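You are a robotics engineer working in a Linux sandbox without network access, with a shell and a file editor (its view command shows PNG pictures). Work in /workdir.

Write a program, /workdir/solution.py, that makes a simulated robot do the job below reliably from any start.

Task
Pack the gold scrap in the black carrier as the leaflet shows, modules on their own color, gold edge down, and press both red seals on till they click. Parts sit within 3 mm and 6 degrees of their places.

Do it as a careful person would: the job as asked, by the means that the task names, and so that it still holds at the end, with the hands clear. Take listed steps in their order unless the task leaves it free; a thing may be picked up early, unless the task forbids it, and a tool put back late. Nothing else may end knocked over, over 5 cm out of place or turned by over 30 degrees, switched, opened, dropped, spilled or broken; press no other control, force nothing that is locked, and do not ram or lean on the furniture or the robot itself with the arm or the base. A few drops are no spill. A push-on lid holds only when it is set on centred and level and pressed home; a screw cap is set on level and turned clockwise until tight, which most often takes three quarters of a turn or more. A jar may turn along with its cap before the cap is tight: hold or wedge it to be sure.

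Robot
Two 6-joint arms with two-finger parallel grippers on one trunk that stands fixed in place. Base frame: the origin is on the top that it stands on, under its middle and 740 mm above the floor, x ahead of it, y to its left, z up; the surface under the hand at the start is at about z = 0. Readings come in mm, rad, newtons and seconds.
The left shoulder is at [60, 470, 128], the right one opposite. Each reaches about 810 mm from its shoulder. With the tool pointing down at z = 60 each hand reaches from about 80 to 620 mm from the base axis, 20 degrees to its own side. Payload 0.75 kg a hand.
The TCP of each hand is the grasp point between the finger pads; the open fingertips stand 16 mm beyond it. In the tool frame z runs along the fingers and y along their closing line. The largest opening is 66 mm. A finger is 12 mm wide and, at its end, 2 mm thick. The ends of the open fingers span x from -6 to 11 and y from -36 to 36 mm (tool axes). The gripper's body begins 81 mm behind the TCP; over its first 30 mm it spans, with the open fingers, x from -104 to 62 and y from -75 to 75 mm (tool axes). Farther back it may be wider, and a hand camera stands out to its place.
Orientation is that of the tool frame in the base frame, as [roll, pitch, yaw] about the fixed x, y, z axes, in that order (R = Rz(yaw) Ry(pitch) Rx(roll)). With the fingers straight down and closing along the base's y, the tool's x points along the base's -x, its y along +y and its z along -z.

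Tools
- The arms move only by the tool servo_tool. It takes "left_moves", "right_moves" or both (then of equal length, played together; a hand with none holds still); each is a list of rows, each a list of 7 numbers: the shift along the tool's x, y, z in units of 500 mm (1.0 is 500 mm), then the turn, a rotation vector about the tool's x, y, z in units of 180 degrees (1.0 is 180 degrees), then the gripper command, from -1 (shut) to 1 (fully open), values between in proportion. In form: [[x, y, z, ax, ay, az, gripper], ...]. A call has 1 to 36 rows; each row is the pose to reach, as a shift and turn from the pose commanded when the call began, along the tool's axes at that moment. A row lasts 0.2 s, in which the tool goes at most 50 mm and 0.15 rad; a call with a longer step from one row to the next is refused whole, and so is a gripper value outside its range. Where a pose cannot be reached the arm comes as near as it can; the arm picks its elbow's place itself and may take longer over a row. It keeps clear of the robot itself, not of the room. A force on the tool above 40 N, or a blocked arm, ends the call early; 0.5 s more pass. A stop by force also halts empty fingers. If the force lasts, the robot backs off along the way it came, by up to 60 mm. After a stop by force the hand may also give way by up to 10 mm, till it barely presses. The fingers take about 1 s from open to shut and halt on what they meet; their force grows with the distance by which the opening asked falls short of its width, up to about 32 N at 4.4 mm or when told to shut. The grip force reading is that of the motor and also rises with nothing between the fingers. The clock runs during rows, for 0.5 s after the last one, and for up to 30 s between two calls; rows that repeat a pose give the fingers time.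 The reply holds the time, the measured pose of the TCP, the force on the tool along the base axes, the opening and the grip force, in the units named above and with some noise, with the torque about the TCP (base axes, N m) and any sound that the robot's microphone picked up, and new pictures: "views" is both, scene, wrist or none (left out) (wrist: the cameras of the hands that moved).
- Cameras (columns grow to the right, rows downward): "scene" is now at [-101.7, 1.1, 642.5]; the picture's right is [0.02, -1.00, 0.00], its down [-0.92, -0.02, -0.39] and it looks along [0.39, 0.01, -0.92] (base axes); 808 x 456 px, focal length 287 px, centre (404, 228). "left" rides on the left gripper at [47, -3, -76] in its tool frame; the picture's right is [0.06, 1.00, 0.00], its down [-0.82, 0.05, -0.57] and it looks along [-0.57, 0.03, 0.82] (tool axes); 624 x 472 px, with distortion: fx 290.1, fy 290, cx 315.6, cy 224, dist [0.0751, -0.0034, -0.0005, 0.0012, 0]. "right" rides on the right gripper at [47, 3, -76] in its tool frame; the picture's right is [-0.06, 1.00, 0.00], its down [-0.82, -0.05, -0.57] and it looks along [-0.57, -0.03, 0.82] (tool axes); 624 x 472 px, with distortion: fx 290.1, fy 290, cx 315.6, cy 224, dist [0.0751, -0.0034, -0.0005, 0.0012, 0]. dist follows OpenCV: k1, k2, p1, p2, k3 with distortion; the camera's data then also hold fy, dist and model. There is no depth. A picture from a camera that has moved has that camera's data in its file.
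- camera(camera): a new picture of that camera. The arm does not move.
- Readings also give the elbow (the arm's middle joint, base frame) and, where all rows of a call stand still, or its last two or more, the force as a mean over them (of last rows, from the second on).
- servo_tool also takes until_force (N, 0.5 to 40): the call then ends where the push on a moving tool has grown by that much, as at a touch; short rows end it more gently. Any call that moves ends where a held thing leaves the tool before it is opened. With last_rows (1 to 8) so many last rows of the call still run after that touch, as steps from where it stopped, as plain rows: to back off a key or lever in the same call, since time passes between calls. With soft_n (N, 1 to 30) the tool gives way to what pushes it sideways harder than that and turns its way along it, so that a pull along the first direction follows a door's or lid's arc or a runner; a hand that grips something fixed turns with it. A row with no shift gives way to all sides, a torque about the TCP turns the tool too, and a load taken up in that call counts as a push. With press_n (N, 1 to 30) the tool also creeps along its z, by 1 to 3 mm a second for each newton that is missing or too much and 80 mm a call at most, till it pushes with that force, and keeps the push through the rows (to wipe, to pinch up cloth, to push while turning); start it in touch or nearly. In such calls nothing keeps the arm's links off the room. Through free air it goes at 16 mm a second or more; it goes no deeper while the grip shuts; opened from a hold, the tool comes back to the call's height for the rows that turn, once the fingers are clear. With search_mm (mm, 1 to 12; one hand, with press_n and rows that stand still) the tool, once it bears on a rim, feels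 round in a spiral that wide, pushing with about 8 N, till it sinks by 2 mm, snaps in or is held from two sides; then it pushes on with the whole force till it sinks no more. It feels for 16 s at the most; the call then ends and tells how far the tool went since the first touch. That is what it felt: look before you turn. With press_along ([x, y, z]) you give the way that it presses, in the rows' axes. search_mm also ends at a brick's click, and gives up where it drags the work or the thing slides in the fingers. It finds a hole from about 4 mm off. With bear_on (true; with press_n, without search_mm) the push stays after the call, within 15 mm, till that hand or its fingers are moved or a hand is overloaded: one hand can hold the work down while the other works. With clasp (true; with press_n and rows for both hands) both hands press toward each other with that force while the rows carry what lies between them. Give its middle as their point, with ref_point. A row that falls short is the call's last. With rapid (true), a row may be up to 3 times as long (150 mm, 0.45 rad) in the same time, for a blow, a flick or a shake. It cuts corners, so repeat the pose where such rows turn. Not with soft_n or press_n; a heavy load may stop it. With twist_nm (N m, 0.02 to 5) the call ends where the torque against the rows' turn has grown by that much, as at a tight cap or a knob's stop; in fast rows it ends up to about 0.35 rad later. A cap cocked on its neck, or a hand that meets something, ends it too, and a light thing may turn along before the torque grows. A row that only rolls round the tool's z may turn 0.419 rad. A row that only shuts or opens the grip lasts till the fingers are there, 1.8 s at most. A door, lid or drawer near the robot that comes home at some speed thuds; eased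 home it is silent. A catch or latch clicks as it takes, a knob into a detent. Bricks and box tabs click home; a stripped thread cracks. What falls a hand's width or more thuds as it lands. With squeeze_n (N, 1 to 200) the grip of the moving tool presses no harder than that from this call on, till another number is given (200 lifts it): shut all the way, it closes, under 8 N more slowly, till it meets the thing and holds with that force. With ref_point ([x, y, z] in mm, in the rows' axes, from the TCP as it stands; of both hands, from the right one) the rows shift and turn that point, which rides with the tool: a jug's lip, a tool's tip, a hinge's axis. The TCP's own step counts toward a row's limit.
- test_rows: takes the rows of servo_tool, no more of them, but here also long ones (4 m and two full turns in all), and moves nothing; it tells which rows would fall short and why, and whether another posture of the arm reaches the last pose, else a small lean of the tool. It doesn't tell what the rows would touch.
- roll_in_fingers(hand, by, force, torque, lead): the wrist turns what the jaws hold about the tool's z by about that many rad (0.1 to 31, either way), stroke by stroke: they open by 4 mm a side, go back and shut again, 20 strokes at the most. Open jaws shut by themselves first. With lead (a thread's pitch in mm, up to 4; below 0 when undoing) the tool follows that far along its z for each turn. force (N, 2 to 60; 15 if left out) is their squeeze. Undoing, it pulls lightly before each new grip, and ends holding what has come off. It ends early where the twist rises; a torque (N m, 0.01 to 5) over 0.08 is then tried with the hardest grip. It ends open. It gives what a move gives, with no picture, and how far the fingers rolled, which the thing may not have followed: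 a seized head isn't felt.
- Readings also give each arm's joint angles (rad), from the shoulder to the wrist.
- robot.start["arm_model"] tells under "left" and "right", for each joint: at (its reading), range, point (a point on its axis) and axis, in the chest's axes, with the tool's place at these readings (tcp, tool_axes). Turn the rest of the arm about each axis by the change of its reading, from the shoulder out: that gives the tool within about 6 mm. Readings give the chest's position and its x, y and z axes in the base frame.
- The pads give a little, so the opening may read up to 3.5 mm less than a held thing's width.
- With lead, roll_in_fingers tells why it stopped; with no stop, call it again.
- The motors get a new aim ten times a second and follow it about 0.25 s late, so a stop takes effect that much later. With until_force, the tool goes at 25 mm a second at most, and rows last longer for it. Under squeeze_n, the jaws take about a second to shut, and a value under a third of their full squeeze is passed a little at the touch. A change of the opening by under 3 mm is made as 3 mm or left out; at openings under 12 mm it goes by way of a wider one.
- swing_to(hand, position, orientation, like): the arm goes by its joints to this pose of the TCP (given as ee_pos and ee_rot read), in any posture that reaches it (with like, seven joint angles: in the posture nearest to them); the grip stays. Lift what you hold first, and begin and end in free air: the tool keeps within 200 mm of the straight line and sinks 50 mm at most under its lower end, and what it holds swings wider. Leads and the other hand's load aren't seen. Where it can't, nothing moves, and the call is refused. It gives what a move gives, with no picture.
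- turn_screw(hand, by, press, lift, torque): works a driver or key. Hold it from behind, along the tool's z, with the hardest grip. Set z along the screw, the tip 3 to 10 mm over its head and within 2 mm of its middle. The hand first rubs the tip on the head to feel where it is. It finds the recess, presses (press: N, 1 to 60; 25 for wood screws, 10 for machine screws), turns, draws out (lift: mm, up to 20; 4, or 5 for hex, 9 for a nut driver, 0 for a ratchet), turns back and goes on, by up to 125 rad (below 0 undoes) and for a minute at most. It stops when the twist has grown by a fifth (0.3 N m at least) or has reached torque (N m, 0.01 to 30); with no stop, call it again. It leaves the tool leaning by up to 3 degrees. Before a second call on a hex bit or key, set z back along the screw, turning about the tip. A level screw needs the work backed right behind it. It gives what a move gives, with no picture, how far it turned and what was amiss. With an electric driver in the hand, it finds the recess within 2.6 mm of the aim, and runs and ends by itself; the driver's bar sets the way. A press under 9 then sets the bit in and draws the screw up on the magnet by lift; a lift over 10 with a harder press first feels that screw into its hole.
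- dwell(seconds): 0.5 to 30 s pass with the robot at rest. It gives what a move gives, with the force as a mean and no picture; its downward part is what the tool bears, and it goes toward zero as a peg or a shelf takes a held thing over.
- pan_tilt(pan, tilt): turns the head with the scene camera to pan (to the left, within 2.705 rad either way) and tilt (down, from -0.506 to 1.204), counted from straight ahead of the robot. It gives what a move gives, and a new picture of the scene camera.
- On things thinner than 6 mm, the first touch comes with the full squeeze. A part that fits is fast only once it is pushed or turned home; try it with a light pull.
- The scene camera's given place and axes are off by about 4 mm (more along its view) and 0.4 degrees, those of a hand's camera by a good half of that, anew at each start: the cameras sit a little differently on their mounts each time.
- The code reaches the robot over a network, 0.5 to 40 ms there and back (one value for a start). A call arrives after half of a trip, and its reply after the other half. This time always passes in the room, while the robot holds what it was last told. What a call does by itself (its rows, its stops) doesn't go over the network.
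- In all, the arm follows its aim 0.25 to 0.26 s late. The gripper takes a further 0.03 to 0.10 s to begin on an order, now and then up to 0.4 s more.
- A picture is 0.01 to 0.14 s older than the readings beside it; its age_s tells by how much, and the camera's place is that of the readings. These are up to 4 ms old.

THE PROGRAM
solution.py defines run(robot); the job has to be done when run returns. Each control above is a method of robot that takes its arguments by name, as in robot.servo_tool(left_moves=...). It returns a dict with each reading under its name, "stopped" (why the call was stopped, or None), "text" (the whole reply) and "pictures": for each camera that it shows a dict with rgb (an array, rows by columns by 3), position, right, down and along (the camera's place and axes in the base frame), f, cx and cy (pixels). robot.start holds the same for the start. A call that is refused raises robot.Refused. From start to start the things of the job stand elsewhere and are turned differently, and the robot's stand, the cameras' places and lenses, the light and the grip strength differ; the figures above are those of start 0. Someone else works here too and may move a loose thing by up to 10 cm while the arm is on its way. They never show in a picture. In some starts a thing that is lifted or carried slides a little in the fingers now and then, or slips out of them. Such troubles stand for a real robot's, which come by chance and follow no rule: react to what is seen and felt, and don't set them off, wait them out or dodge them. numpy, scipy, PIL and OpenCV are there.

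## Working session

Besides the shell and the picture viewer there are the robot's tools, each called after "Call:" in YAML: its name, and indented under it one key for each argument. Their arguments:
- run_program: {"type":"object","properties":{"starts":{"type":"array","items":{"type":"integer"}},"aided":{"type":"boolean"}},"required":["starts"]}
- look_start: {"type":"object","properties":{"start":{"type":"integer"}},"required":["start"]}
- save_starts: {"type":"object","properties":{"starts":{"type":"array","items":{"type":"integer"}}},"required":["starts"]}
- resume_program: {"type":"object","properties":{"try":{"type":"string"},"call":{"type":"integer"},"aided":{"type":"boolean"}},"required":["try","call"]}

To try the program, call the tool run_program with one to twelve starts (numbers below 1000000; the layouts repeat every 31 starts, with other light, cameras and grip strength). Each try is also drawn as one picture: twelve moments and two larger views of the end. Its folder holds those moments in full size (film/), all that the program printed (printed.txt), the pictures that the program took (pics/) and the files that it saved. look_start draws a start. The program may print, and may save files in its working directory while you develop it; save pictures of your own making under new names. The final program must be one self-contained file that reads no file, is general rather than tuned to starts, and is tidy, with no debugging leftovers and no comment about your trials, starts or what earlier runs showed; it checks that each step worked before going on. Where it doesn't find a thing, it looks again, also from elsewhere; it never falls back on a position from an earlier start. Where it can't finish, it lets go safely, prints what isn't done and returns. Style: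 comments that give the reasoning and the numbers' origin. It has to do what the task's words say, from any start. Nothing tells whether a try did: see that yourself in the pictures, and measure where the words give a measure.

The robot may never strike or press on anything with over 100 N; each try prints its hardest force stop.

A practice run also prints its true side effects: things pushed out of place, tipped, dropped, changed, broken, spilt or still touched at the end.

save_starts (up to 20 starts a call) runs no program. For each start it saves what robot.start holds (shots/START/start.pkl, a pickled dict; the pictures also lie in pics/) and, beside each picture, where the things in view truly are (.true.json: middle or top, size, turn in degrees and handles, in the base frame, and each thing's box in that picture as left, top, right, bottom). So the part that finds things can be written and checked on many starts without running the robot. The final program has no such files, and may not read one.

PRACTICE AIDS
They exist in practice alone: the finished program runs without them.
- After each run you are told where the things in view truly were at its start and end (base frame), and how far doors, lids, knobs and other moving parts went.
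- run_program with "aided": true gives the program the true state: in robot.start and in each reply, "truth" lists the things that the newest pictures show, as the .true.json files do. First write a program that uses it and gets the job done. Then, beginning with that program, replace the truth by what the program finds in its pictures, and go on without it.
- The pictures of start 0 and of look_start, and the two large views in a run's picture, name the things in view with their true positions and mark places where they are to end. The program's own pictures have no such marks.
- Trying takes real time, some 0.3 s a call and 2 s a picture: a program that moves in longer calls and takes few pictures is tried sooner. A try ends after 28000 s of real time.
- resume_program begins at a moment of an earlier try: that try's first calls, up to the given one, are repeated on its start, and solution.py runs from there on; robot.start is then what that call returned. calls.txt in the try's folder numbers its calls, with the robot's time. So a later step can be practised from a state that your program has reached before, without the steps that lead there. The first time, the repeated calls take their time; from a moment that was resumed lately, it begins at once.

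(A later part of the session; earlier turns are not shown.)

```bash
cd /workdir && cat src/s7_job.py
```

```text
# ----------------------------------------------------------------------------
# The job
# ----------------------------------------------------------------------------
# The leaflet's steps: what goes where, in the carrier's frame.
STEPS = ([(MODULES[i // 3], shift(x, 0, FLOOR) @ turn(2, np.pi / 2)) for i, x in enumerate(SLOT_X)]
         + [(kind, shift(PAD_X[kind], y, PAD_TOP)) for kind in PAD_X for y in (-PAD_Y, PAD_Y)]
         + [("bar", shift(BAR_X, 0, FLOOR + MODULE_HEIGHT)), ("lid", shift(z=FLOOR))]
         + [("seal", shift(x, 0, SEAL_SEAT)) for x in (-STUD_X, STUD_X)])
# How far above its seat each kind first meets the carrier.
ENTRY = {"green module": SLOT_TOP - FLOOR, "blue module": SLOT_TOP - FLOOR,
         "large chip": GUIDE_TOP - PAD_TOP, "small chip": GUIDE_TOP - PAD_TOP,
         "bar": POST_TOP - FLOOR - MODULE_HEIGHT, "lid": STUD_TOP - FLOOR, "seal": STUD_TOP - SEAL_SEAT}
# Below this height a part is in its guides, and drops the rest of the way when it is let go.
GUIDED = {kind: (0.75 if kind in MODULES else 0.6) * height for kind, height in ENTRY.items()}
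# A part counts as down when no corner seems higher than this: the cameras tell heights to 1 or 2 mm,
# and a part that has missed its seat rests at its ENTRY.
DOWN_BY = {"green module": 8, "blue module": 8, "large chip": 3, "small chip": 3, "bar": 3.5, "lid": 7, "seal": 6.5}
# A load's pose in the tool frame: the pads fix all but sliding and pivoting between them.
IN_GRIP = np.array([1.5, 0.3, 1.5, 0.006, 0.03, 0.004])
SLID = np.array([4, 0.2, 4, 0.004, 0.02, 0.004])
JOSTLED = np.array([1.5, 1.5, 0, 0, 0, 0.01])               # the carrier is loose and yields to any push
LET_GO = np.array([1.5, 1.5, 2, 0.04, 0.04, 0.03])
# Seals take 5 to about 25 N.  The joints' friction adds to the force, and at 40 N the robot backs off.
SEAL_FORCES = (13, 20, 27)
TRIES = 8


def footprint(thing):
    x, y, z, half_x, half_y, half_z = thing.shape.boxes[0]
    if thing.kind == "seal":
        half_x = half_y = 0
    return np.c_[rectangle(x, y, half_x, half_y), np.full(4, z - half_z)]


def slid(load):
    """The doubt in a load's pose once it has touched something.  A round seal pivots most easily."""
    axis = EYE[1, :3] * (0.35 if load.kind == "seal" else 0.1)
    return np.vstack([np.diag(SLID), np.r_[np.cross(axis, load.local()[:3, 3] - TIP), axis]])


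class Packer:
    def __init__(self, robot):
        self.cell = Cell(robot)
        self.kalman, self.watchers, self.steps = self.cell.kalman, [], list(STEPS)

    # -- exact positioning ----------------------------------------------------
    def home_in(self, arm, target, points, tolerance, observe, away=UP):
        """Approach again and again until these tool points are within tolerance of their place."""
        def miss():
            off = apply(arm.world(), points) - apply(target(), points)
            along = off @ away
            return max(norm(off - np.outer(along, away)).max() / tolerance, abs(along).max() / 2.5)

        first = shift(*(7 * away)) @ target()       # the first may miss by 6 mm any way
        arm.approach(first, away)
        arm.learn(first, 1.0)
        observe()
        for attempt in range(14):
            arm.approach(target(), away)
            arm.learn(target(), 0.6 if attempt < 2 else 0.4)
            if attempt and norm(gap(arm.world(), target())[:3]) > 10:
                break                   # something is in the way
            allowed = 1 + max(0, attempt - 3) / 8
            if miss() < allowed:        # the readings alone show when to go round again
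                observe()
                if miss() < 1.2 * allowed:
                    return
        raise Trouble(f"the {arm.side} hand does not settle where it should")

    def sight(self, arm, thing):
        """See the thing where it is expected.  One in the other hand is there for sure, however poorly it shows."""
        held = isinstance(thing.parent, Arm)
        doubt = slid(thing) if held else STANDING if thing.kind in MODULES else PUSHED
        if not self.cell.track(self.cell.look(arm), thing, doubt, 0.3 if thing.kind in MODULES else 0.5) and not held:
            thing.lost = True
            raise Trouble(f"the {thing.kind} is not where it was")

    def check_grip(self, arm):
        thing = arm.held
        if arm.width < max(1.2, arm.grasp.width - 5):               # the pads give by up to 3.5 mm
            thing.put(thing.world(), ASKEW)
            thing.lost, arm.held = True, None
            raise Trouble(f"the {thing.kind} has slipped out")

    def check_load(self, arm, view):
        """See how the load sits in the fingers now."""
        self.check_grip(arm)
        self.kalman.loosen(arm.held.block, slid(arm.held) / 20)
        self.cell.track(view, arm.held, slid(arm.held), 0.35)
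        arm.grasp.T = inv(arm.held.local())

    def check_own_load(self, arm):
        self.check_grip(arm)
        if not arm.grasp.on_rim:
            self.check_load(arm, self.cell.look(arm))

    # -- taking and leaving ---------------------------------------------------
    def take(self, arm, thing, grasp, away):
        """From a first look at a distance to closed fingers."""
        def target(height):
            return shift(*(height * away)) @ thing.world() @ grasp.T

        arm.opening = OPEN
        self.cell.make_room(arm, target(0))
        self.cell.travel(arm, target(HOVER))
        self.sight(arm, thing)
        arm.grip(grasp.opening)
        tips = TIP + np.array([[0, -1, 0], [0, 1, 0]]) * grasp.opening / 2
        self.home_in(arm, lambda: target(6), tips, 1.8, lambda: None, away)
        # A module that lies flat is caught only by fingertips that slide along its support.
        arm.follow(arm.glide(target(6), target(-2 if thing.kind in MODULES and not grasp.on_rim else 0)))
        arm.grip(0)
        if not max(1.2, grasp.width - 5) < arm.width < grasp.width + 1.5:
            arm.grip(grasp.opening)
            arm.back_off(away, HOVER)
            thing.lost = thing.parent is None
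            raise Trouble(f"the fingers missed the {thing.kind}")
        # Closing centres the thing and squares it to the pads; the rest stays as it was.
        in_hand = gap(inv(arm.world()) @ thing.world(), inv(grasp.T))
        thing.put(nudged(inv(grasp.T), in_hand * [1, 0, 1, 0, 1, 0]), IN_GRIP, arm)
        arm.held, arm.grasp = thing, grasp

    def pick(self, arm, thing, grasp):
        closing = (thing.world() @ grasp.T)[:3, 1]
        self.take(arm, thing, grasp, unit(UP - closing * closing[2]))   # as upright as the pads' gap allows
        arm.back_off(UP, HOVER)
        self.check_own_load(arm)

    def release(self, arm):
        if not self.cell.clicked:
            arm.follow([arm.q])         # stop pressing first, or the hand would jump as it opens
        thing, T = arm.held, arm.held.world()
        arm.grip(arm.grasp.opening)
        arm.held = None
        thing.put(T, LET_GO)
        arm.back_off(UP, HOVER)
        arm.grip(OPEN)

    def set_down(self, arm, spot):
        """Leave the load on a free spot of the table."""
        thing = arm.held
        self.cell.make_room(arm, spot @ inv(thing.local()))
        self.cell.travel(arm, raised(spot @ inv(thing.local()), HOVER))
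        self.check_own_load(arm)
        T = spot @ inv(thing.local())
        self.home_in(arm, lambda: raised(T, 6), apply(thing.local(), footprint(thing)), 3, lambda: None)
        arm.follow(arm.glide(raised(T, 6), raised(T, -1)))
        self.release(arm)
        thing.put(spot, RESTING)
        self.sight(arm, thing)

    def hand_over(self, giver, meeting, grasp):
        thing, taker, given = giver.held, self.cell.other(giver), giver.grasp
        self.cell.park(taker)
        self.cell.travel(giver, meeting @ inv(thing.local()))
        self.check_own_load(giver)
        self.take(taker, thing, grasp, -(thing.world() @ grasp.T)[:3, 2])
        giver.held = None
        giver.grip(given.opening)
        giver.back_off(-giver.world()[:3, 2], HOVER)
        giver.opening = OPEN
        self.cell.park(giver)
        self.check_own_load(taker)

    # -- seating --------------------------------------------------------------
    def post_watcher(self, arm, goal):
        """Bring the other hand's camera to where it sees the load at its goal from the side."""
        thing, other = arm.held, self.cell.other(arm)
        points = apply(goal, thing.shape.boxes[-2:, :3] if thing.kind == "lid" else thing.shape.boxes[:1, :3])
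        self.watchers = []
        if thing.kind in (*CHIP_HALF, "seal"):      # their own hand's camera sees these best
            return
        for point in sorted(points, key=lambda point: norm(point - other.shoulder)):      # the lid: one of its tabs
            def cost(camera):
                ray = camera[:3, 3] - point
                facing = abs(unit(ray) @ goal[:3, 1]) if thing.kind in MODULES else 1
                return norm(ray) / 100 + 6 * (1 - facing) if facing > 0.55 else np.inf

            found = self.cell.viewpoint(point, (220, 270, 320, 370), [other], cost,
                                        arm.work_space(goal @ inv(thing.local())))
            if found and self.cell.way(*found)[0] >= 0:
                other.opening = OPEN
                self.cell.travel(*found)
                self.watchers = [other]
                return

    def watch_carrier(self, eyes):
        """Pictures from these hands, in which the carrier must be where it was."""
        views = [self.cell.look(eye) for eye in eyes]
        seen = [self.cell.track(view, self.cell.carrier, PUSHED, 0.6) for view in views]
        if False in seen and True not in seen:
            self.cell.carrier.lost = True
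            raise Trouble("the carrier is not where it was")
        return views

    def observe(self, arm):
        """Refine the carrier and the arm's load with both cameras."""
        eyes = self.watchers + [arm]
        self.check_grip(arm)
        for eye, view in zip(eyes, self.watch_carrier(eyes)):
            if eye is not arm or not arm.grasp.on_rim:
                self.check_load(arm, view)

    def misfit(self, thing, seat):
        """How far each corner of the thing is from its place."""
        return apply(thing.world(), footprint(thing)) - apply(self.cell.carrier.world() @ seat, footprint(thing))

    def way_in(self, arm, seat):
        """The load's poses, in the carrier's frame, from just above its seat to a light push on it."""
        depth = ENTRY[arm.held.kind]
        if arm.held.kind not in MODULES:
            return [raised(seat, depth + 4), raised(seat, 3 if arm.held.kind == "seal" else -1)]
        # The slot's end walls have no lead-in and leave about 1 mm of play.  So the module dips by
        # 4 degrees, its lower corner goes in 3 mm short of the wall, and a slant brings that corner
        # against the wall before the other one, 9 mm higher, goes in.
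        end = np.sign(arm.grasp.T[0, 3])
        dipped = shift(end * MODULE_HALF) @ turn(1, end * 4 * DEG) @ shift(-end * MODULE_HALF)
        return [seat @ shift(end * (0.45 * sunk - 2.2), 0, depth - sunk) @ dipped for sunk in (-4, 10)] + [raised(seat, -4)]

    def lower(self, arm, seat):
        """Bring the load down into its seat.

        The hand scatters by about 1 mm, as much as the seats' play, and its joints' slack swallows any
        small correction.  So a load that lands on a rim is lifted and brought down anew.
        """
        thing, carrier, way = arm.held, self.cell.carrier, self.way_in(arm, seat)

        def tool(T):
            return carrier.world() @ T @ inv(thing.local())

        self.cell.make_room(arm, tool(seat))
        self.cell.travel(arm, raised(tool(way[0]), 42))
        self.post_watcher(arm, carrier.world() @ seat)
        self.observe(arm)
        away = carrier.world()[:3, :3] @ unit(gap(way[0], way[1])[:3])
        fickle = thing.kind in (*MODULES, "seal")       # these pivot in the fingers when they miss
        self.home_in(arm, lambda: tool(way[0]), apply(thing.local(), footprint(thing)), 1.1 if fickle else 1.5,
                     lambda: self.observe(arm), away)

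        def descend(a, b, anew):
            down = arm.glide(tool(a), tool(b))
            if anew:
                arm.approach(tool(a), away, down)
            else:
                arm.follow(down)
            self.kalman.loosen(carrier.block, JOSTLED)
            self.observe(arm)
            heights = self.misfit(thing, seat)[:, 2]
            height = heights.max() if b is way[-1] else heights.min()
            return height < GUIDED[thing.kind] or thing.kind == "seal" and self.cell.clicked

        for attempt in range(1 if fickle else 12):
            if all(descend(a, b, attempt > 0) for a, b in zip(way, way[1:])):
                return
            miss = gap(carrier.world() @ seat, thing.world()) * [1, 1, 0, 0, 0, 1]
            if not fickle:
                arm.learn(nudged(thing.world(), miss) @ inv(thing.local()), 0.5)
            arm.back_off(UP, 30)
        raise Trouble(f"the {thing.kind} does not go down into its place")

    def press(self, arm):
        """Press on a seal, no harder than it takes to make it click."""
        for force in SEAL_FORCES:
            if not self.cell.clicked:
                arm.press_down(force)

    def insert(self, arm, seat):
        thing = arm.held
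        self.lower(arm, seat)
        if thing.kind == "seal":
            self.press(arm)
        self.release(arm)
        if thing.kind == "seal":
            arm.swing(arm.aim)          # pressing has shifted the robot's aim by an unknown amount
        self.kalman.loosen(self.cell.carrier.block, JOSTLED)
        thing.put(seat, LET_GO, self.cell.carrier)
        self.verify(thing, seat, self.watch_carrier(self.watchers + [arm]))

    def press_home(self, seal):
        """Press a seal that sits on its stud, but has not clicked, with shut fingertips."""
        _, arm, grasp = min(Planner(self.cell, seal).holds, key=lambda hold: hold[0], default=(None,) * 3)
        if not arm:
            raise Trouble("no hand gets at the seal")

        def above():    # the tips 7 mm over its top
            return raised(seal.world() @ grasp.T, SEAL_HEIGHT)

        arm.opening = OPEN
        self.cell.make_room(arm, above())
        self.cell.travel(arm, raised(above(), 45))
        self.sight(arm, seal)
        arm.grip(0)
        self.home_in(arm, above, TIP[None], 1.5, lambda: None)
        self.press(arm)
        if not self.cell.clicked:
            arm.press_down(30)          # the most that the robot offers
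        arm.follow([arm.q])
        arm.back_off(UP, HOVER)
        arm.swing(arm.aim)
        if not self.cell.clicked:
            raise Trouble("the seal has not clicked")

    def in_place(self, thing, seat):
        """Whether the thing, as last seen, is down in this seat.  A module's length is hard to read, but its slot fixes it."""
        def fits(copy):
            off = self.misfit(thing, copy)
            aside = abs(off[:, :2] @ (self.cell.carrier.world() @ copy)[:2, :2]).max(0)
            return off[:, 2].max() < DOWN_BY[thing.kind] and (aside < ((20, 6) if thing.kind in MODULES else 5)).all()

        return not (thing.lost or isinstance(thing.parent, Arm)) and any(map(fits, turned_copies(thing.kind, seat)))

    def verify(self, thing, seat, views):
        """Tell from these pictures, or else from a new one, whether a part is down in its seat.

        Pulling at a part that sits right would do harm, so the fit is not let loose: the seated pose
        is weighed only against those with one end or both caught on the seat's rim.
        """
        cell, height = self.cell, ENTRY[thing.kind]
        tip, lean = np.arcsin(height / 2 / thing.shape.boxes[0, 3]), min(0.1, 3 / thing.shape.extent)
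        doubt = np.array([1.5, 1.5, 2.5, lean, lean, 0.03])

        def support(T):
            thing.put(T, doubt, cell.carrier)
            fits = [Fit(self.kalman, view, thing, cell.things) for view in views]
            return sum(fit.evidence - fit.surprise / 10 for fit in fits) + 0.5 * (T is seat)

        perched = [raised(seat, height)] + [raised(seat, height / 2) @ turn(1, side * tip) for side in (-1, 1)]
        for last in (False, True):
            thing.put(max([seat] + perched, key=support), doubt, cell.carrier)
            seen = any([cell.track(view, thing, None, 0.35) for view in views])
            if seen and self.in_place(thing, seat):
                thing.put(seat, LET_GO / 2, cell.carrier)
                return
            if not last:
                views = [cell.look_at(thing.centre(), 190 + thing.shape.extent / 2, unlike=[view.world() for view in views])]
                cell.track(views[0], cell.carrier, PUSHED, 0.6)
        thing.lost = not seen
        raise Trouble(f"the {thing.kind} does not sit right")

    # -- the steps ------------------------------------------------------------
    def fetch(self, thing, seat):
        """Get the thing into a hand that can seat it, if need be by way of the other hand or the table."""
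        for _ in range(4):
            planner = Planner(self.cell, thing)
            goals = turned_copies(thing.kind, self.cell.carrier.world() @ seat)
            plan = direct = planner.direct(planner.holds, goals)
            if not direct or direct[0] > 7:     # awkward: a stretched arm, a steep lean or a tight squeeze
                passing = thing.kind in MODULES or thing.kind == "bar" and thing.world()[2, 2] < 0.5
                detour = planner.handover(goals) if passing else planner.relay(goals)
                if detour and (not direct or detour[0] + 5 < direct[0]):
                    plan = detour
            plan = plan or planner.resting()
            if not plan:
                thing.lost = not isinstance(thing.parent, Arm)      # a new look may place it better
                break
            _, arm, grasp, *place = plan
            if not arm.held:
                self.pick(arm, thing, grasp)
            if plan is direct:
                return
            (self.hand_over if len(place) == 2 else self.set_down)(arm, *place)
        raise Trouble(f"no hand can bring the {thing.kind} to its place")

    def pack(self, thing, seat):
        cell = self.cell
        for lost in (t for t in (cell.carrier, thing) if t.lost):
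            cell.find(lost, lost.centre())
        if self.in_place(thing, seat) or thing.kind == "seal" and cell.clicked:
            seat = min(turned_copies(thing.kind, seat), key=lambda copy: norm(gap(cell.carrier.world() @ copy, thing.world())[3:]))
            self.verify(thing, seat, [])
        else:
            self.fetch(thing, seat)
            arm, planner = thing.parent, Planner(cell, thing)

            def cost(copy):
                T = cell.carrier.world() @ copy
                return reach_cost(arm, T @ arm.grasp.T) + planner.crowding(arm, T, arm.grasp)

            self.insert(arm, min(turned_copies(thing.kind, seat), key=cost))
        if thing.kind == "seal" and not cell.clicked:
            self.press_home(thing)
        thing.packed = True

    def regroup(self):
        """After a trouble: note what has been lost and get the hands clear of the things."""
        for arm in self.cell.arms:
            arm.lead = -SAG
            with contextlib.suppress(Trouble):
                if arm.world()[2, 3] < 75:
                    arm.back_off(UP, 50)
            try:
                if arm.held:
                    self.check_grip(arm)
            except Trouble as trouble:
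                print(trouble)

    def persist(self, step, *arguments):
        """Try a step again and again, but do not keep running into something."""
        tries = TRIES
        while True:
            try:
                return step(*arguments)
            except Trouble as trouble:
                print(trouble)
                self.regroup()
                tries -= TRIES / 2 if isinstance(trouble, Collision) else 1
                if tries <= 0:
                    raise

    def work(self):
        cell = self.cell
        for arm in cell.arms:
            arm.swing(arm.park_pose())
            arm.parked = True
        self.persist(cell.survey_table)
        for arm in cell.arms:
            self.persist(cell.calibrate, arm)
        self.persist(cell.survey_rack)
        self.persist(cell.survey_chips)
        while self.steps:
            kind, seat = self.steps[0]
            goal = (cell.carrier.world() @ seat)[:3, 3]
            thing = min((t for t in cell.all(kind) if not t.packed), key=lambda t: (t.lost, norm(t.centre() - goal)))
            cell.clicked = False
            self.persist(self.pack, thing, seat)
            self.steps.pop(0)

    def finish(self):
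        """Lay down whatever is still held and take the hands away."""
        for arm in self.cell.arms:
            with contextlib.suppress(Trouble):
                plan = arm.held and Planner(self.cell, arm.held).resting()
                if plan:
                    self.set_down(arm, plan[3])
        for arm in self.cell.arms:
            with contextlib.suppress(Trouble):
                self.cell.park(arm)


def run(robot):
    packer = Packer(robot)
    with contextlib.suppress(Trouble):      # each trouble has been printed as it came
        packer.work()
    packer.finish()
    print("Not done: " + ", ".join(kind for kind, _ in packer.steps) if packer.steps else "Packed and sealed.")
```

```bash
cd /workdir && cat dev/debug.py dev/drop.py dev/h2.py dev/lib.py dev/idx.py dev/t3.py dev/lg.sh dev/ed.py
```

```text
# ============================ development only ===============================
import pickle, time, traceback, os
np.set_printoptions(suppress=True, precision=2, linewidth=220)
_LOG = open('log.txt', 'w'); _D = dict(cell=None, n=0, calls=0, t=0.0, truth=None, depth=0)
def L(*a): print(f"{_D['t']:6.1f} #{_D['calls']}", *a, file=_LOG, flush=True)
class _Rob:
    def __init__(s, r): s._r = r; s.start = r.start; s.Refused = r.Refused
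    def __getattr__(s, name):
        f = getattr(s._r, name)
        def g(**kw):
            try: r = f(**kw)
            except Exception as e: L('   !!', name, 'refused', e); raise
            _D['calls'] += 1; _D['t'] = r.get('time', _D['t'])
            if r.get('pictures'): _D['truth'] = r.get('truth'); _D['pic'] = list(r['pictures'].values())[0]
            odd = [l for l in r['text'].split('\n') if l and not l.startswith(('left_', 'right_', 'chest', 'head', 'time', 'truth', 'left joints allow', 'right joints allow', 'stops so far', 'stopped in'))]
            if name not in ('camera', 'pan_tilt') and (odd or r['stopped']): L('   !!', name, r['stopped'], odd)
            return r
        return g
class _P(pickle.Pickler):
    def persistent_id(s, o):
        if isinstance(o, _Rob) or getattr(o, '__name__', '') == 'call': return 'robot'
        if isinstance(o, Shape): return 'shape ' + next((k for k, v in SHAPES.items() if v is o), '')
        if isinstance(o, type) and o.__module__ == __name__: return 'class ' + o.__name__
def _name(t): return f"{t.kind}{[u for u in _D['cell'].things if u.kind == t.kind].index(t) if t in _D['cell'].things else '?'}"
def _fmt(T):
    return f"{T[:3, 3].round(1)} yaw {np.degrees(np.arctan2(T[1, 0], T[0, 0])):.1f} tilt {np.degrees(np.arccos(np.clip(T[2, 2], -1, 1))):.1f}"
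_NM = {'carrier': 'shipping carrier', 'green module': 'memory module', 'blue module': 'memory module', 'large chip': 'large ceramic chip', 'small chip': 'small ceramic chip', 'bar': 'keeper bar', 'lid': 'carrier lid', 'seal': 'press seal'}
_H = {'carrier': 26, 'green module': 15, 'blue module': 15, 'large chip': 4, 'small chip': 4, 'bar': 7.8, 'lid': 37, 'seal': 8.3}
def _truth(t):
    tr = _D['truth']
    if not tr or t.kind not in _NM: return ''
    tr = [o for o in (tr if isinstance(tr, list) else tr['things']) if o['name'] == _NM[t.kind]]
    if not tr: return ''
    c = apply(t.world(), [0, 0, _H[t.kind]]); o = min(tr, key=lambda o: norm(c - o['centre']))
    return f"ERR {(c - o['centre']).round(1)} true yaw {o['yaw']} tilt {o['tilt']}"
def _overlay(view, extra=()):
    im = (255 * (view.rgb[:, :, ::-1] / 255.) ** 0.65).astype('uint8').copy(); ts = _D['cell'].things + [t for t in extra if t not in _D['cell'].things]
    for t in ts:
        rows, uv, n = view.outline(t.shape, inv(view.world()) @ t.world(), [(inv(view.world()) @ o.world(), o.shape.boxes) for o in ts + view.hands if o is not t])
        for u in uv: im[int(round(u[1])), int(round(u[0]))] = (0, 255, 255)
    cv2.imwrite(f"ov{view.n:03d}.jpg", im, [cv2.IMWRITE_JPEG_QUALITY, 93])
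def _wrap(cls, name, before=None, after=None):
    f = getattr(cls, name)
    def g(s, *a, **k):
        if before: before(s, *a, **k)
        r = f(s, *a, **k)
        if after: after(r, s, *a, **k)
        return r
    setattr(cls, name, g)
def _snap(view, cell, arm=None, **k):
    _D['n'] += 1; view.n = _D['n']; side = arm.side if isinstance(arm, Arm) else 'scene'
    keep = [a.reply for a in cell.arms]
    for a in cell.arms: a.reply = None
    pic = dict(_D['pic']); pic['rgb'] = cv2.imencode('.png', pic['rgb'])[1]
    with open(f"st{view.n:03d}.pkl", 'wb') as f: _P(f).dump(dict(cell=cell, side=side, pic=pic, truth=_D['truth'], call=_D['calls']))
    for a, r in zip(cell.arms, keep): a.reply = r
    L(f"  look {view.n} {side}"); _overlay(view)
_wrap(Cell, 'look', after=_snap); _wrap(Cell, 'overview', after=_snap)
_wrap(Cell, '__init__', before=lambda s, r: _D.update(cell=s))
_FITS = []
_wrap(Fit, '__init__', after=lambda r, s, *a, **k: _FITS.append(f"{s.hits}/{s.expected}e{s.evidence:.1f}s{getattr(s, 'surprise', 0):.1f}"))
def _tr(r, cell, view, t, *a, **k):
    L(f"   {'ok  ' if r else 'FAIL'} {_name(t)} {' '.join(_FITS[-4:])} {_fmt(t.world())}", f"nudge {cell.kalman.x[t.block] * [1, 1, 1, 57.3, 57.3, 57.3]}" if isinstance(t.parent, Arm) else '', _truth(t)); _overlay(view, [t])
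for n in ('track', 'detect'): _wrap(Cell, n, before=lambda *a, **k: _FITS.clear(), after=_tr)
def _ap(r, arm, T, *a, **k): L(f"  approach {arm.side[0]} miss {gap(arm.world(), T) * [1, 1, 1, 1e3, 1e3, 1e3]} lead {(arm.lead * 1e3).round(0)} q2 {arm.q[2]:.2f}")
_wrap(Arm, 'learn', before=lambda s, *a: _ap(None, s, *a))
_wrap(Arm, 'approach', before=lambda s, T, away, on=(): L('  approach-try') if len(on) else None)
_wrap(Arm, 'grip', after=lambda r, arm, o: L(f"  grip {arm.side[0]} {o:.0f} -> {arm.width} F {arm.reply[arm.side + '_grasp_force']}"))
def _mf(r, s, t, seat):
    arm = t.parent if isinstance(t.parent, Arm) else None
    if not arm and (norm(r.mean(0)) > 25 or _D.get('mf') == (_D['calls'], tuple(r.mean(0).round(1))) or abs(r[:, :2]).max() > 25): return
    _D['mf'] = (_D['calls'], tuple(r.mean(0).round(1)))
    L(f"  misfit {r.mean(0).round(1)} z {r[:, 2].round(1)}", f"F {arm.reply[arm.side + '_force']} w {arm.width} aim-q {gap(arm.aim, forward(arm.shoulder, arm.q + arm.lead))[:3].round(1)}" if arm else '')
_wrap(Packer, 'misfit', after=_mf)
if hasattr(Packer, 'report'): _wrap(Packer, 'report', before=lambda s, t, seat, seen: s.misfit(t, seat))
def _arg(a):
    if isinstance(a, Arm): return a.side
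    if isinstance(a, Thing): return _name(a)
    if isinstance(a, Grasp): return f"G({apply(a.T, TIP).round(0)} z {a.T[:3, 2]} x {a.T[:3, 0]})"
    if isinstance(a, np.ndarray) and a.shape == (4, 4): return _fmt(a)
    return str(a)[:60]
for cls, names in ((Packer, 'pack take set_down hand_over insert release verify regroup press_home'), (Cell, 'park find calibrate confirm')):
    for n in names.split():
        if hasattr(cls, n): _wrap(cls, n, before=lambda s, *a, n=n, **k: None if n == 'park' and a[0].parked else L(n.upper() if n == 'pack' else n, *map(_arg, a)))
_wrap(Trouble, '__init__', before=lambda s, *a: L('TROUBLE', *a))
_run = run
def run(robot):
    t0 = time.time()
    try: _run(_Rob(robot))
    except Exception: traceback.print_exc(limit=-4); L(traceback.format_exc())
    L('END real', round(time.time() - t0), 'cpu', round(time.process_time()), [(a.side, (a.kalman.x[a.offsets] * 1e3).round(0), a.kalman.x[a.mount_error]) for a in _D['cell'].arms])
_wrap(Arm, 'press_down', before=lambda s, f: _D.update(z=s.world()[:3, 3]), after=lambda r, s, f: L('  pressed', s.world()[:3, 3] - _D['z'], s.reply[s.side + '_force'], s.width))
# ---- dev: drop things on purpose, to practise the recovery
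_PH = dict(phase=None, plan={}, rng=None)
_CHANCE = {'green module': 0.8, 'blue module': 0.8, 'large chip': 0.3, 'small chip': 0.3, 'bar': 0.4, 'lid': 0.0, 'seal': 0.3}
def _phase(cls, name, phase):
    f = getattr(cls, name)
    def g(s, *a, **k):
        old = _PH['phase']; _PH['phase'] = phase
        try: return f(s, *a, **k)
        finally: _PH['phase'] = old
    setattr(cls, name, g)
_phase(Packer, 'pick', 'lift'); _phase(Cell, 'travel', 'carry'); _phase(Packer, 'home_in', 'hover')
_send = Arm.send
def _dsend(arm, aims, **o):
    t = arm.held
    if _PH['rng'] is None: _PH['rng'] = np.random.default_rng(int(abs(_D['cell'].arms[0].mount[:3, 3].sum() * 1e3 + _D['cell'].robot.start['left_ee_pos'][0] * 1e4)))
    R = _PH['rng']
    if t is not None and id(t) not in _PH['plan']: _PH['plan'][id(t)] = R.choice(['lift', 'carry', 'carry', 'hover']) if R.random() < _CHANCE[t.kind] else None
    if t is None or _PH['plan'][id(t)] != _PH['phase'] or _PH['phase'] is None or len(aims) < 5 or arm.opening > 0: return _send(arm, aims, **o)
    _PH['plan'][id(t)] = None; k = int(R.integers(2, len(aims))); aims = (list(aims) + [aims[-1]] * 3)[:k + 3]
    steps = [inv(arm.aim) @ T for T in aims]; wide = arm.width + 9
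    rows = [[*(D[:3, 3] / 500), *(rotvec(D) / np.pi), -1 if i < k else min(1, 2 * wide / OPEN - 1)] for i, D in enumerate(steps)]
    arm.call("servo_tool", **{arm.side + "_moves": np.array(rows).tolist()}); arm.aim = aims[-1]; arm.parked = False
    _send(arm, [arm.aim] * 1); _send(arm, [arm.aim] * 1)
    L('DROP', _name(t), _PH['phase'], k, _fmt(t.world()), arm.width)
    return 'dropped on purpose: left the tool'
Arm.send = _dsend
_persist = Packer.persist
def _dpersist(s, step, *a):
    try: return _persist(s, step, *a)
    except Trouble:
        if step.__name__ != 'g' or len(a) != 2: raise
        L('GAVE UP', _name(a[0])); print('GAVE UP', a[0].kind); a[0].packed = True; s.finish()
        if any(x.held for x in s.cell.arms): raise
Packer.persist = _dpersist
"""h2.py cases.pkl k ..: hunt + plan on saved views"""
from h1 import *
def two(k):
    c=cs[k]
    if not c['strays'] or not c['looks']: return None
    cv2.setNumThreads(1); t0=time.process_time(); cell,me,true,h=setup(c,int(o.get('n',3)))
    if not h.views: return None
    for v,_ in h.views:
        b=cell.kalman.add(S.PLAY); W=v.world(); v.world=lambda x=None,W=W,b=b:S.nudged(W,(cell.kalman.x if x is None else x)[b]); v.unknowns=b
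    last=me.world(); R=[h.refined(cell.kalman,T,S.ASKEW)[:3] for T in h.search(last)]; s=''
    def judge(T):
        err=S.apply(T,[0,0,H[c['kind']]])-true['centre']; tilt=np.degrees(np.arccos(np.clip(T[2,2],-1,1)))
        return S.norm(err)<6 and (abs(tilt-true['tilt'])<9 or c['kind']=='bar'),err,tilt
    for e,sh,T in R: s+=f" {'*' if judge(T)[0] else ''}{e:.1f}/{sh:.2f}"
    T,doubt=h.settled(max(R,key=lambda r:r[0])[2]); _,_,T,trial=h.refined(cell.kalman,T,doubt); cell.kalman.x,cell.kalman.P=trial.x,trial.P; me.lost=False
    good,err,tilt=judge(T); t1=time.process_time()
    out=f"{'ok ' if good else 'BAD'} {k} {c['kind'][:7]} v{len(h.views)} {err.round(0)} t{tilt:.0f}/{true['tilt']} |{s} {t1-t0:.0f}s"
    if 'plan' in o and good: out+=' '+plan(cell,me)+f" {time.process_time()-t1:.0f}s"
    return out
def plan(cell,me):
    n=sum(t.packed for t in cell.all(me.kind)); seat=[s for k,s in S.STEPS if k==me.kind][n]
    p=S.Planner(cell,me); goals=S.turned_copies(me.kind,cell.carrier.world()@seat); d=p.direct(p.holds,goals); s=f"holds {len(p.holds)} min {min([x[0] for x in p.holds]+[99]):.0f}"
    if d: s+=f" direct {d[0]:.0f}"
    if not d or d[0]>7:
        x=p.handover(goals) if me.kind in S.MODULES else p.relay(goals); s+=f" detour {x[0]:.0f}" if x else ''
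        if not x and not d: x=p.resting(); s+=f" rest {x[0]:.0f} tilt {np.degrees(np.arccos(x[3][2,2])):.0f}" if x else ' NONE'
    return s
if __name__=='__main__':
    ks=[int(x) for x in a] or range(len(cs))
    with mp.Pool(2) as p:
        for r in p.imap(two,ks):
            if r: print(r,flush=True)
"""loads the src parts as one module S, plus truth and drawing helpers"""
import glob,types,json,pickle,sys,time,numpy as np,cv2
sys.path.insert(0,'/workdir/dev')
from vw import *
np.set_printoptions(suppress=True,precision=2,linewidth=200)
S=types.ModuleType('S'); sys.modules['S']=S
for f in sorted(glob.glob('/workdir/src/s[0-9]*.py')): exec(compile(open(f).read(),f,'exec'),S.__dict__)
NAMES={'shipping carrier':'carrier','memory module':'module','large ceramic chip':'large chip','small ceramic chip':'small chip','keeper bar':'bar','carrier lid':'lid','press seal':'seal','packing leaflet':'leaflet'}
def shot(s):
    return pickle.load(open(f'/workdir/shots/{s}/start.pkl','rb')),json.load(open(f'/workdir/shots/{s}/pics/000_scene.true.json'))['things']
def campose(p):
    return S.pose(S.Rotation.from_matrix(np.array([p['right'],p['down'],p['along']]).T).as_matrix(),p['position'])
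def yaw(T): return np.degrees(np.arctan2(T[1,0],T[0,0]))
def overlay(view,things,k=1,g=0.7,col=(0,255,255)):
    im=cv2.resize(gam(np.ascontiguousarray(view.rgb[:,:,::-1]),g),None,fx=k,fy=k,interpolation=cv2.INTER_CUBIC)
    for t in things:
        X=S.inv(view.world())@t.world()
        rows,uv,n=view.outline(t.shape,X,[(S.inv(view.world())@o.world(),o.shape.boxes) for o in things+view.hands if o is not t],masked=t.kind!='fingers')
        for u in uv: cv2.circle(im,tuple(int(round(c)) for c in (u+.5)*k-.5),0 if k<2 else 1,col,-1)
    return im
class _U(pickle.Unpickler):
    def persistent_load(s,p):
        if p=='robot': return None
        k,n=p.split(' ',1)
        return getattr(S,n) if k=='class' else S.SHAPES.get(n)
def restore(run,n):
    """cell, view (as Cell.look/overview would give it), record"""
    d=_U(open(f'/workdir/runs/{run}'+f'/st{n:03d}.pkl','rb')).load(); c=d['cell']; [setattr(x,'shape',S.gripper_shape(x.width)) for x in c.arms]; p=d['pic']; p['rgb']=cv2.imdecode(p['rgb'],1)
    if d['side']=='scene':
        C=S.camera_pose(p); v=S.View(p,lambda x=None:C@S.nudged(S.EYE,(c.kalman.x if x is None else x)[c.head_error]),c.head_error)
    else:
        a=d['arm']=c.arms[d['side']=='right']
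        v=S.View(p,lambda x=None:a.world(x)@a.camera_mount(x),np.r_[a.unknowns(),a.mount_error],[c.other(a)]); v.mask_fingers(a.camera_mount(),max(a.width,0))
    return c,v,d
def fmt(T): return f"{T[:3,3].round(1)} yaw {yaw(T):.1f} tilt {np.degrees(np.arccos(np.clip(T[2,2],-1,1))):.1f}"
"""idx.py RUNPREFIX..: cases (run, thing name, looks, near) for every search of a lost thing"""
import re,glob,sys,pickle,numpy as np
from lib import *
NM={'green module':'memory module','blue module':'memory module','large chip':'large ceramic chip','small chip':'small ceramic chip','bar':'keeper bar','lid':'carrier lid','seal':'press seal','carrier':'shipping carrier'}
H={'carrier':26,'green module':15,'blue module':15,'large chip':4,'small chip':4,'bar':7.8,'lid':37,'seal':8.3}
def cases(prefixes):
    out=[]
    for f in sorted(sum((glob.glob(f'/workdir/runs/{p}*/log.txt') for p in prefixes),[])):
        run=f.split('/')[-2]; cur=None; how=''
        for l in open(f):
            m=re.search(r'DROP \D+\d (\w+)',l)
            if m: how=m.group(1)
            m=re.search(r'#\d+ find (\D+)(\d) \[(.*?)\]',l)
            if m and (not cur or cur['kind']!=m.group(1) or cur['i']!=int(m.group(2))):
                cur=dict(run=run,kind=m.group(1),i=int(m.group(2)),near=np.array(m.group(3).split(),float),looks=[],t=float(l.split()[0]),how=how); out.append(cur); how=''
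            elif re.search(r'#\d+ (take|insert|press_home|set_down) ',l): cur=None
            elif cur:
                m=re.search(r'PACK (\D+)(\d)',l)
                if m and (m.group(1),int(m.group(2)))!=(cur['kind'],cur['i']): cur=None; continue
                m=re.search(r'look (\d+) (left|right)',l)
                if m: cur['looks'].append(int(m.group(1)))
    for c in out:
        strays={}
        for n in c['looks'][:6]:
            cell,v,d=restore(c['run'],n); me=cell.all(c['kind'])[c['i']]; tr=d['truth'] or []
            tr=tr if isinstance(tr,list) else tr['things']
            for o in tr:
                if o['name']==NM[c['kind']] and all(S.norm(S.apply(t.world(),[0,0,H[t.kind]])-o['centre'])>8 for t in cell.things if t is not me and not t.lost and NM.get(t.kind)==o['name']):
                    strays[tuple(o['centre'])]=o
        c['strays']=list(strays.values())
    return out
if __name__=='__main__':
    cs=cases(sys.argv[2:]); pickle.dump(cs,open(sys.argv[1],'wb'))
    for k,c in enumerate(cs): print(k,c['run'][4:],c['kind'][:7],c['how'],c['looks'][0] if c['looks'] else None,len(c['looks']),[(tuple(int(x) for x in o['centre']),o['tilt']) for o in c['strays']])
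"""planner on all layouts, from the truth"""
from lib import *
class Fake: pass
def cell_of(s):
    d,truth=shot(s); r=Fake(); r.start=d; c=S.Cell(r)
    mods=sorted([o for o in truth if 'module' in o['name']],key=lambda o:o['centre'][1])
    for i,o in enumerate(mods): c.things.append(S.Thing(c.kalman,S.MODULES['BGBGGB'[i]=='B'],S.shift(*o['centre'][:2],8)))
    c.fixtures.append((S.shift(*np.mean([o['centre'][:2] for o in mods],0)),S.SHAPES['rack'].boxes))
    for o in truth:
        k=NAMES.get(o['name'])
        if k in (None,'module'): continue
        T=S.shift(*o['centre'][:2],16 if 'chip' in k else 0)@S.turn(2,o['yaw']*S.DEG)
        if k=='leaflet': T=T@S.turn(2,np.pi/2)@S.shift(-96.5)
        if k=='carrier' and 0: pass
        c.things.append(S.Thing(c.kalman,k,T))
        if 'chip' in k: c.fixtures.append((S.shift(*T[:2,3]),np.array([[0,0,2,40,45,2],[0,0,8,11,11,7.5]])))
    c.carrier=c.all('carrier')[0]
    return c
def seats(k):
    if k in S.MODULES: return [S.shift(x,0,8)@S.turn(2,np.pi/2) for x in S.SLOT_X.reshape(2,3)[S.MODULES.index(k)]]
    if k in S.PAD_X: return [S.shift(S.PAD_X[k],s*38,13.45) for s in (-1,1)]
    return {'bar':[S.shift(-50,0,38)],'lid':[S.shift(z=8)],'seal':[S.shift(s*152,0,12) for s in (-1,1)]}[k]
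def lean(g): return np.degrees(np.arctan2(g.T[2,0],-g.T[2,2]))
if __name__=='__main__':
  for s in map(int,sys.argv[1:]):
    c=cell_of(s); line=f'{s:2d}'; t0=time.time()
    for k in (*S.MODULES,'large chip','small chip','bar','lid','seal'):
        line+=' |'
        for th,seat in zip(c.all(k),seats(k)):
            P=S.Planner(c,th); goals=S.turned_copies(k,c.carrier.world()@seat)
            d=P.direct(P.holds,goals); txt=f'{d[1].side[0]}{d[0]:.0f}/{lean(d[2]):.0f}' if d else '-'
            if not d or d[0]>7:
                h=P.handover(goals) if k in S.MODULES else P.relay(goals)
                txt+=(f'H{h[0]:.0f}' if h else 'H!!')
            line+=' '+txt
            th.put(seat,S.FIXED,c.carrier)
    print(line,f'{time.time()-t0:.0f}s',flush=True)
#!/bin/sh
# lg.sh run from to : compact log
f=/workdir/runs/$1/log.txt
awk -v a=${2:-0} -v b=${3:-99999} '$1+0>=a && $1+0<=b && $2 ~ /^#/' $f | sed -E 's/^ *([0-9]+)\.[0-9] #[0-9]+ +/\1 /; s/\[ +/[/g; s/ +/ /g; s/\. / /g; s/ \]/]/g; s/ module/M/g; s/ chip/C/g; s/ tilt 0.0//; s/true yaw/ty/; s/-0 /0 /g' | cut -c1-${W:-190}
def sub(f,a,b):
    f='/workdir/src/'+f; s=open(f).read(); assert s.count(a)==1,(f,a,s.count(a)); open(f,'w').write(s.replace(a,b))
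def between(f,a,b,new):
    f='/workdir/src/'+f; s=open(f).read(); i=s.index(a); j=s.index(b,i) if b else len(s); open(f,'w').write(s[:i]+new+s[j:])
```

```bash
cd /workdir/dev && cat h1.py zc.py && OMP_NUM_THREADS=1 python3 h2.py c19.pkl 13 25 56 30
```

```text
"""h1.py cases.pkl k k .. [n=views]: the hunt on saved views"""
from lib import *
from idx import H
import multiprocessing as mp
a=[x for x in sys.argv[2:] if '=' not in x]; o=dict(x.split('=') for x in sys.argv[2:] if '=' in x)
cs=pickle.load(open(sys.argv[1],'rb'))
def setup(c,nv=3):
    cell,v,d=restore(c['run'],c['looks'][0]); me=cell.all(c['kind'])[c['i']]
    true=min(c['strays'],key=lambda s:S.norm((s['centre']-c['near'])[:2]))
    others=[t for t in cell.things if t is not me and not t.lost]
    h=S.Hunt(me,others,np.array(true['centre'])+[20,-15,0]); 
    for n in c['looks'][:30]:
        c2,v,d=restore(c['run'],n); c2.track(v,c2.carrier,None,0.6)
        X=S.apply(S.inv(v.world()),true['centre']); u=v.project(X)
        if not (40<u[0]<580 and 40<u[1]<400 and X[2]<380): continue
        if any(S.norm(S.unit(w.world()[:3,3]-true['centre'])-S.unit(v.world()[:3,3]-true['centre']))<0.2 for w,_ in h.views): continue
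        W=v.world(); v.world=lambda x=None,W=W:W; v.hands=[]; h.add(v)
        if len(h.views)==nv: break
    return cell,me,true,h
def one(k):
    c=cs[k]
    if not c['strays'] or not c['looks']: return None
    cv2.setNumThreads(1); t0=time.process_time(); cell,me,true,h=setup(c,int(o.get('n',3)))
    if not h.views: return None
    T=me.world(); hints=[S.raised(T,z-T[2,3]) for z in (10,25)]+([me.taken_from] if me.taken_from is not None else [])
    P=h.search(hints); e=h.edge_merit(P,0.8); cm=h.colour_merit(P); s=''
    for i in range(len(P)):
        err=S.apply(P[i],[0,0,H[c['kind']]])-true['centre']; tilt=np.degrees(np.arccos(np.clip(P[i][2,2],-1,1)))
        good=S.norm(err)<6 and (abs(tilt-true['tilt'])<9 or c['kind']=='bar')
        if i==0: s=f"{'ok ' if good else 'BAD'} {k} {c['kind'][:7]} v{len(h.views)} err {err.round(0)} tilt {tilt:.0f}/{true['tilt']} |"
        if i<3: s+=f" {'*' if good else ''}{e[i]:.1f}+{cm[i]:.2f}"
    return s+f" {time.process_time()-t0:.0f}s"
if __name__=='__main__':
    ks=[int(x) for x in a] or range(len(cs))
    with mp.Pool(int(o.get('j',4))) as p:
        for r in p.imap(one,ks):
            if r: print(r,flush=True)
"""zc.py cases.pkl k[:j] k ... : crop round the stray of each case in its j-th look"""
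from lib import *
a=[x for x in sys.argv[2:] if '=' not in x]; o=dict(x.split('=') for x in sys.argv[2:] if '=' in x)
cs=pickle.load(open(sys.argv[1],'rb')); ims=[]
for k in a:
    k,j=(k.split(':')+['0'])[:2]; c=cs[int(k)]; cell,v,d=restore(c['run'],c['looks'][int(j)])
    P=min((s['centre'] for s in c['strays']),key=lambda p:S.norm((p-c['near'])[:2]))
    u=v.project(S.apply(S.inv(v.world()),P)); w,h=int(o.get('w',110)),int(o.get('h',85)); s=float(o.get('k',1.6))
    im=cv2.getRectSubPix(np.ascontiguousarray(v.rgb[:,:,::-1]).astype('uint8'),(2*w,2*h),(round(u[0])+.5,round(u[1])+.5))
    im=cv2.resize(gam(im,0.7),None,fx=s,fy=s,interpolation=cv2.INTER_CUBIC); cv2.putText(im,k,(4,16),0,.55,(255,255,255),2); ims.append(im)
cv2.imwrite('/workdir/v/a.png',grid(ims,int(o.get('c',4))))
BAD 13 blue mo v2 [2. 3. 5.] t134/43 | 6.8/0.68 6.8/0.68 *4.8/0.62 7.0/0.71 9s
BAD 25 green m v2 [1. 3. 4.] t149/22 | -0.2/0.17 0.9/0.35 0.4/0.28 -1.1/0.16 9s
BAD 56 blue mo v3 [-1.  1.  9.] t169/11 | 1.9/0.47 2.2/0.44 0.3/0.36 4.0/0.53 12s
BAD 30 blue mo v3 [  49. -183.  -13.] t90/89 | 6.7/0.70 6.6/0.70 5.1/0.59 5.2/0.62 12s
```

```bash
cd /workdir/dev && python3 zc.py c19.pkl 13:0 13:1 25:0 25:1 56:0 56:1 c=3 w=120 h=90 k=1.5
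```

```text
(no output)
```

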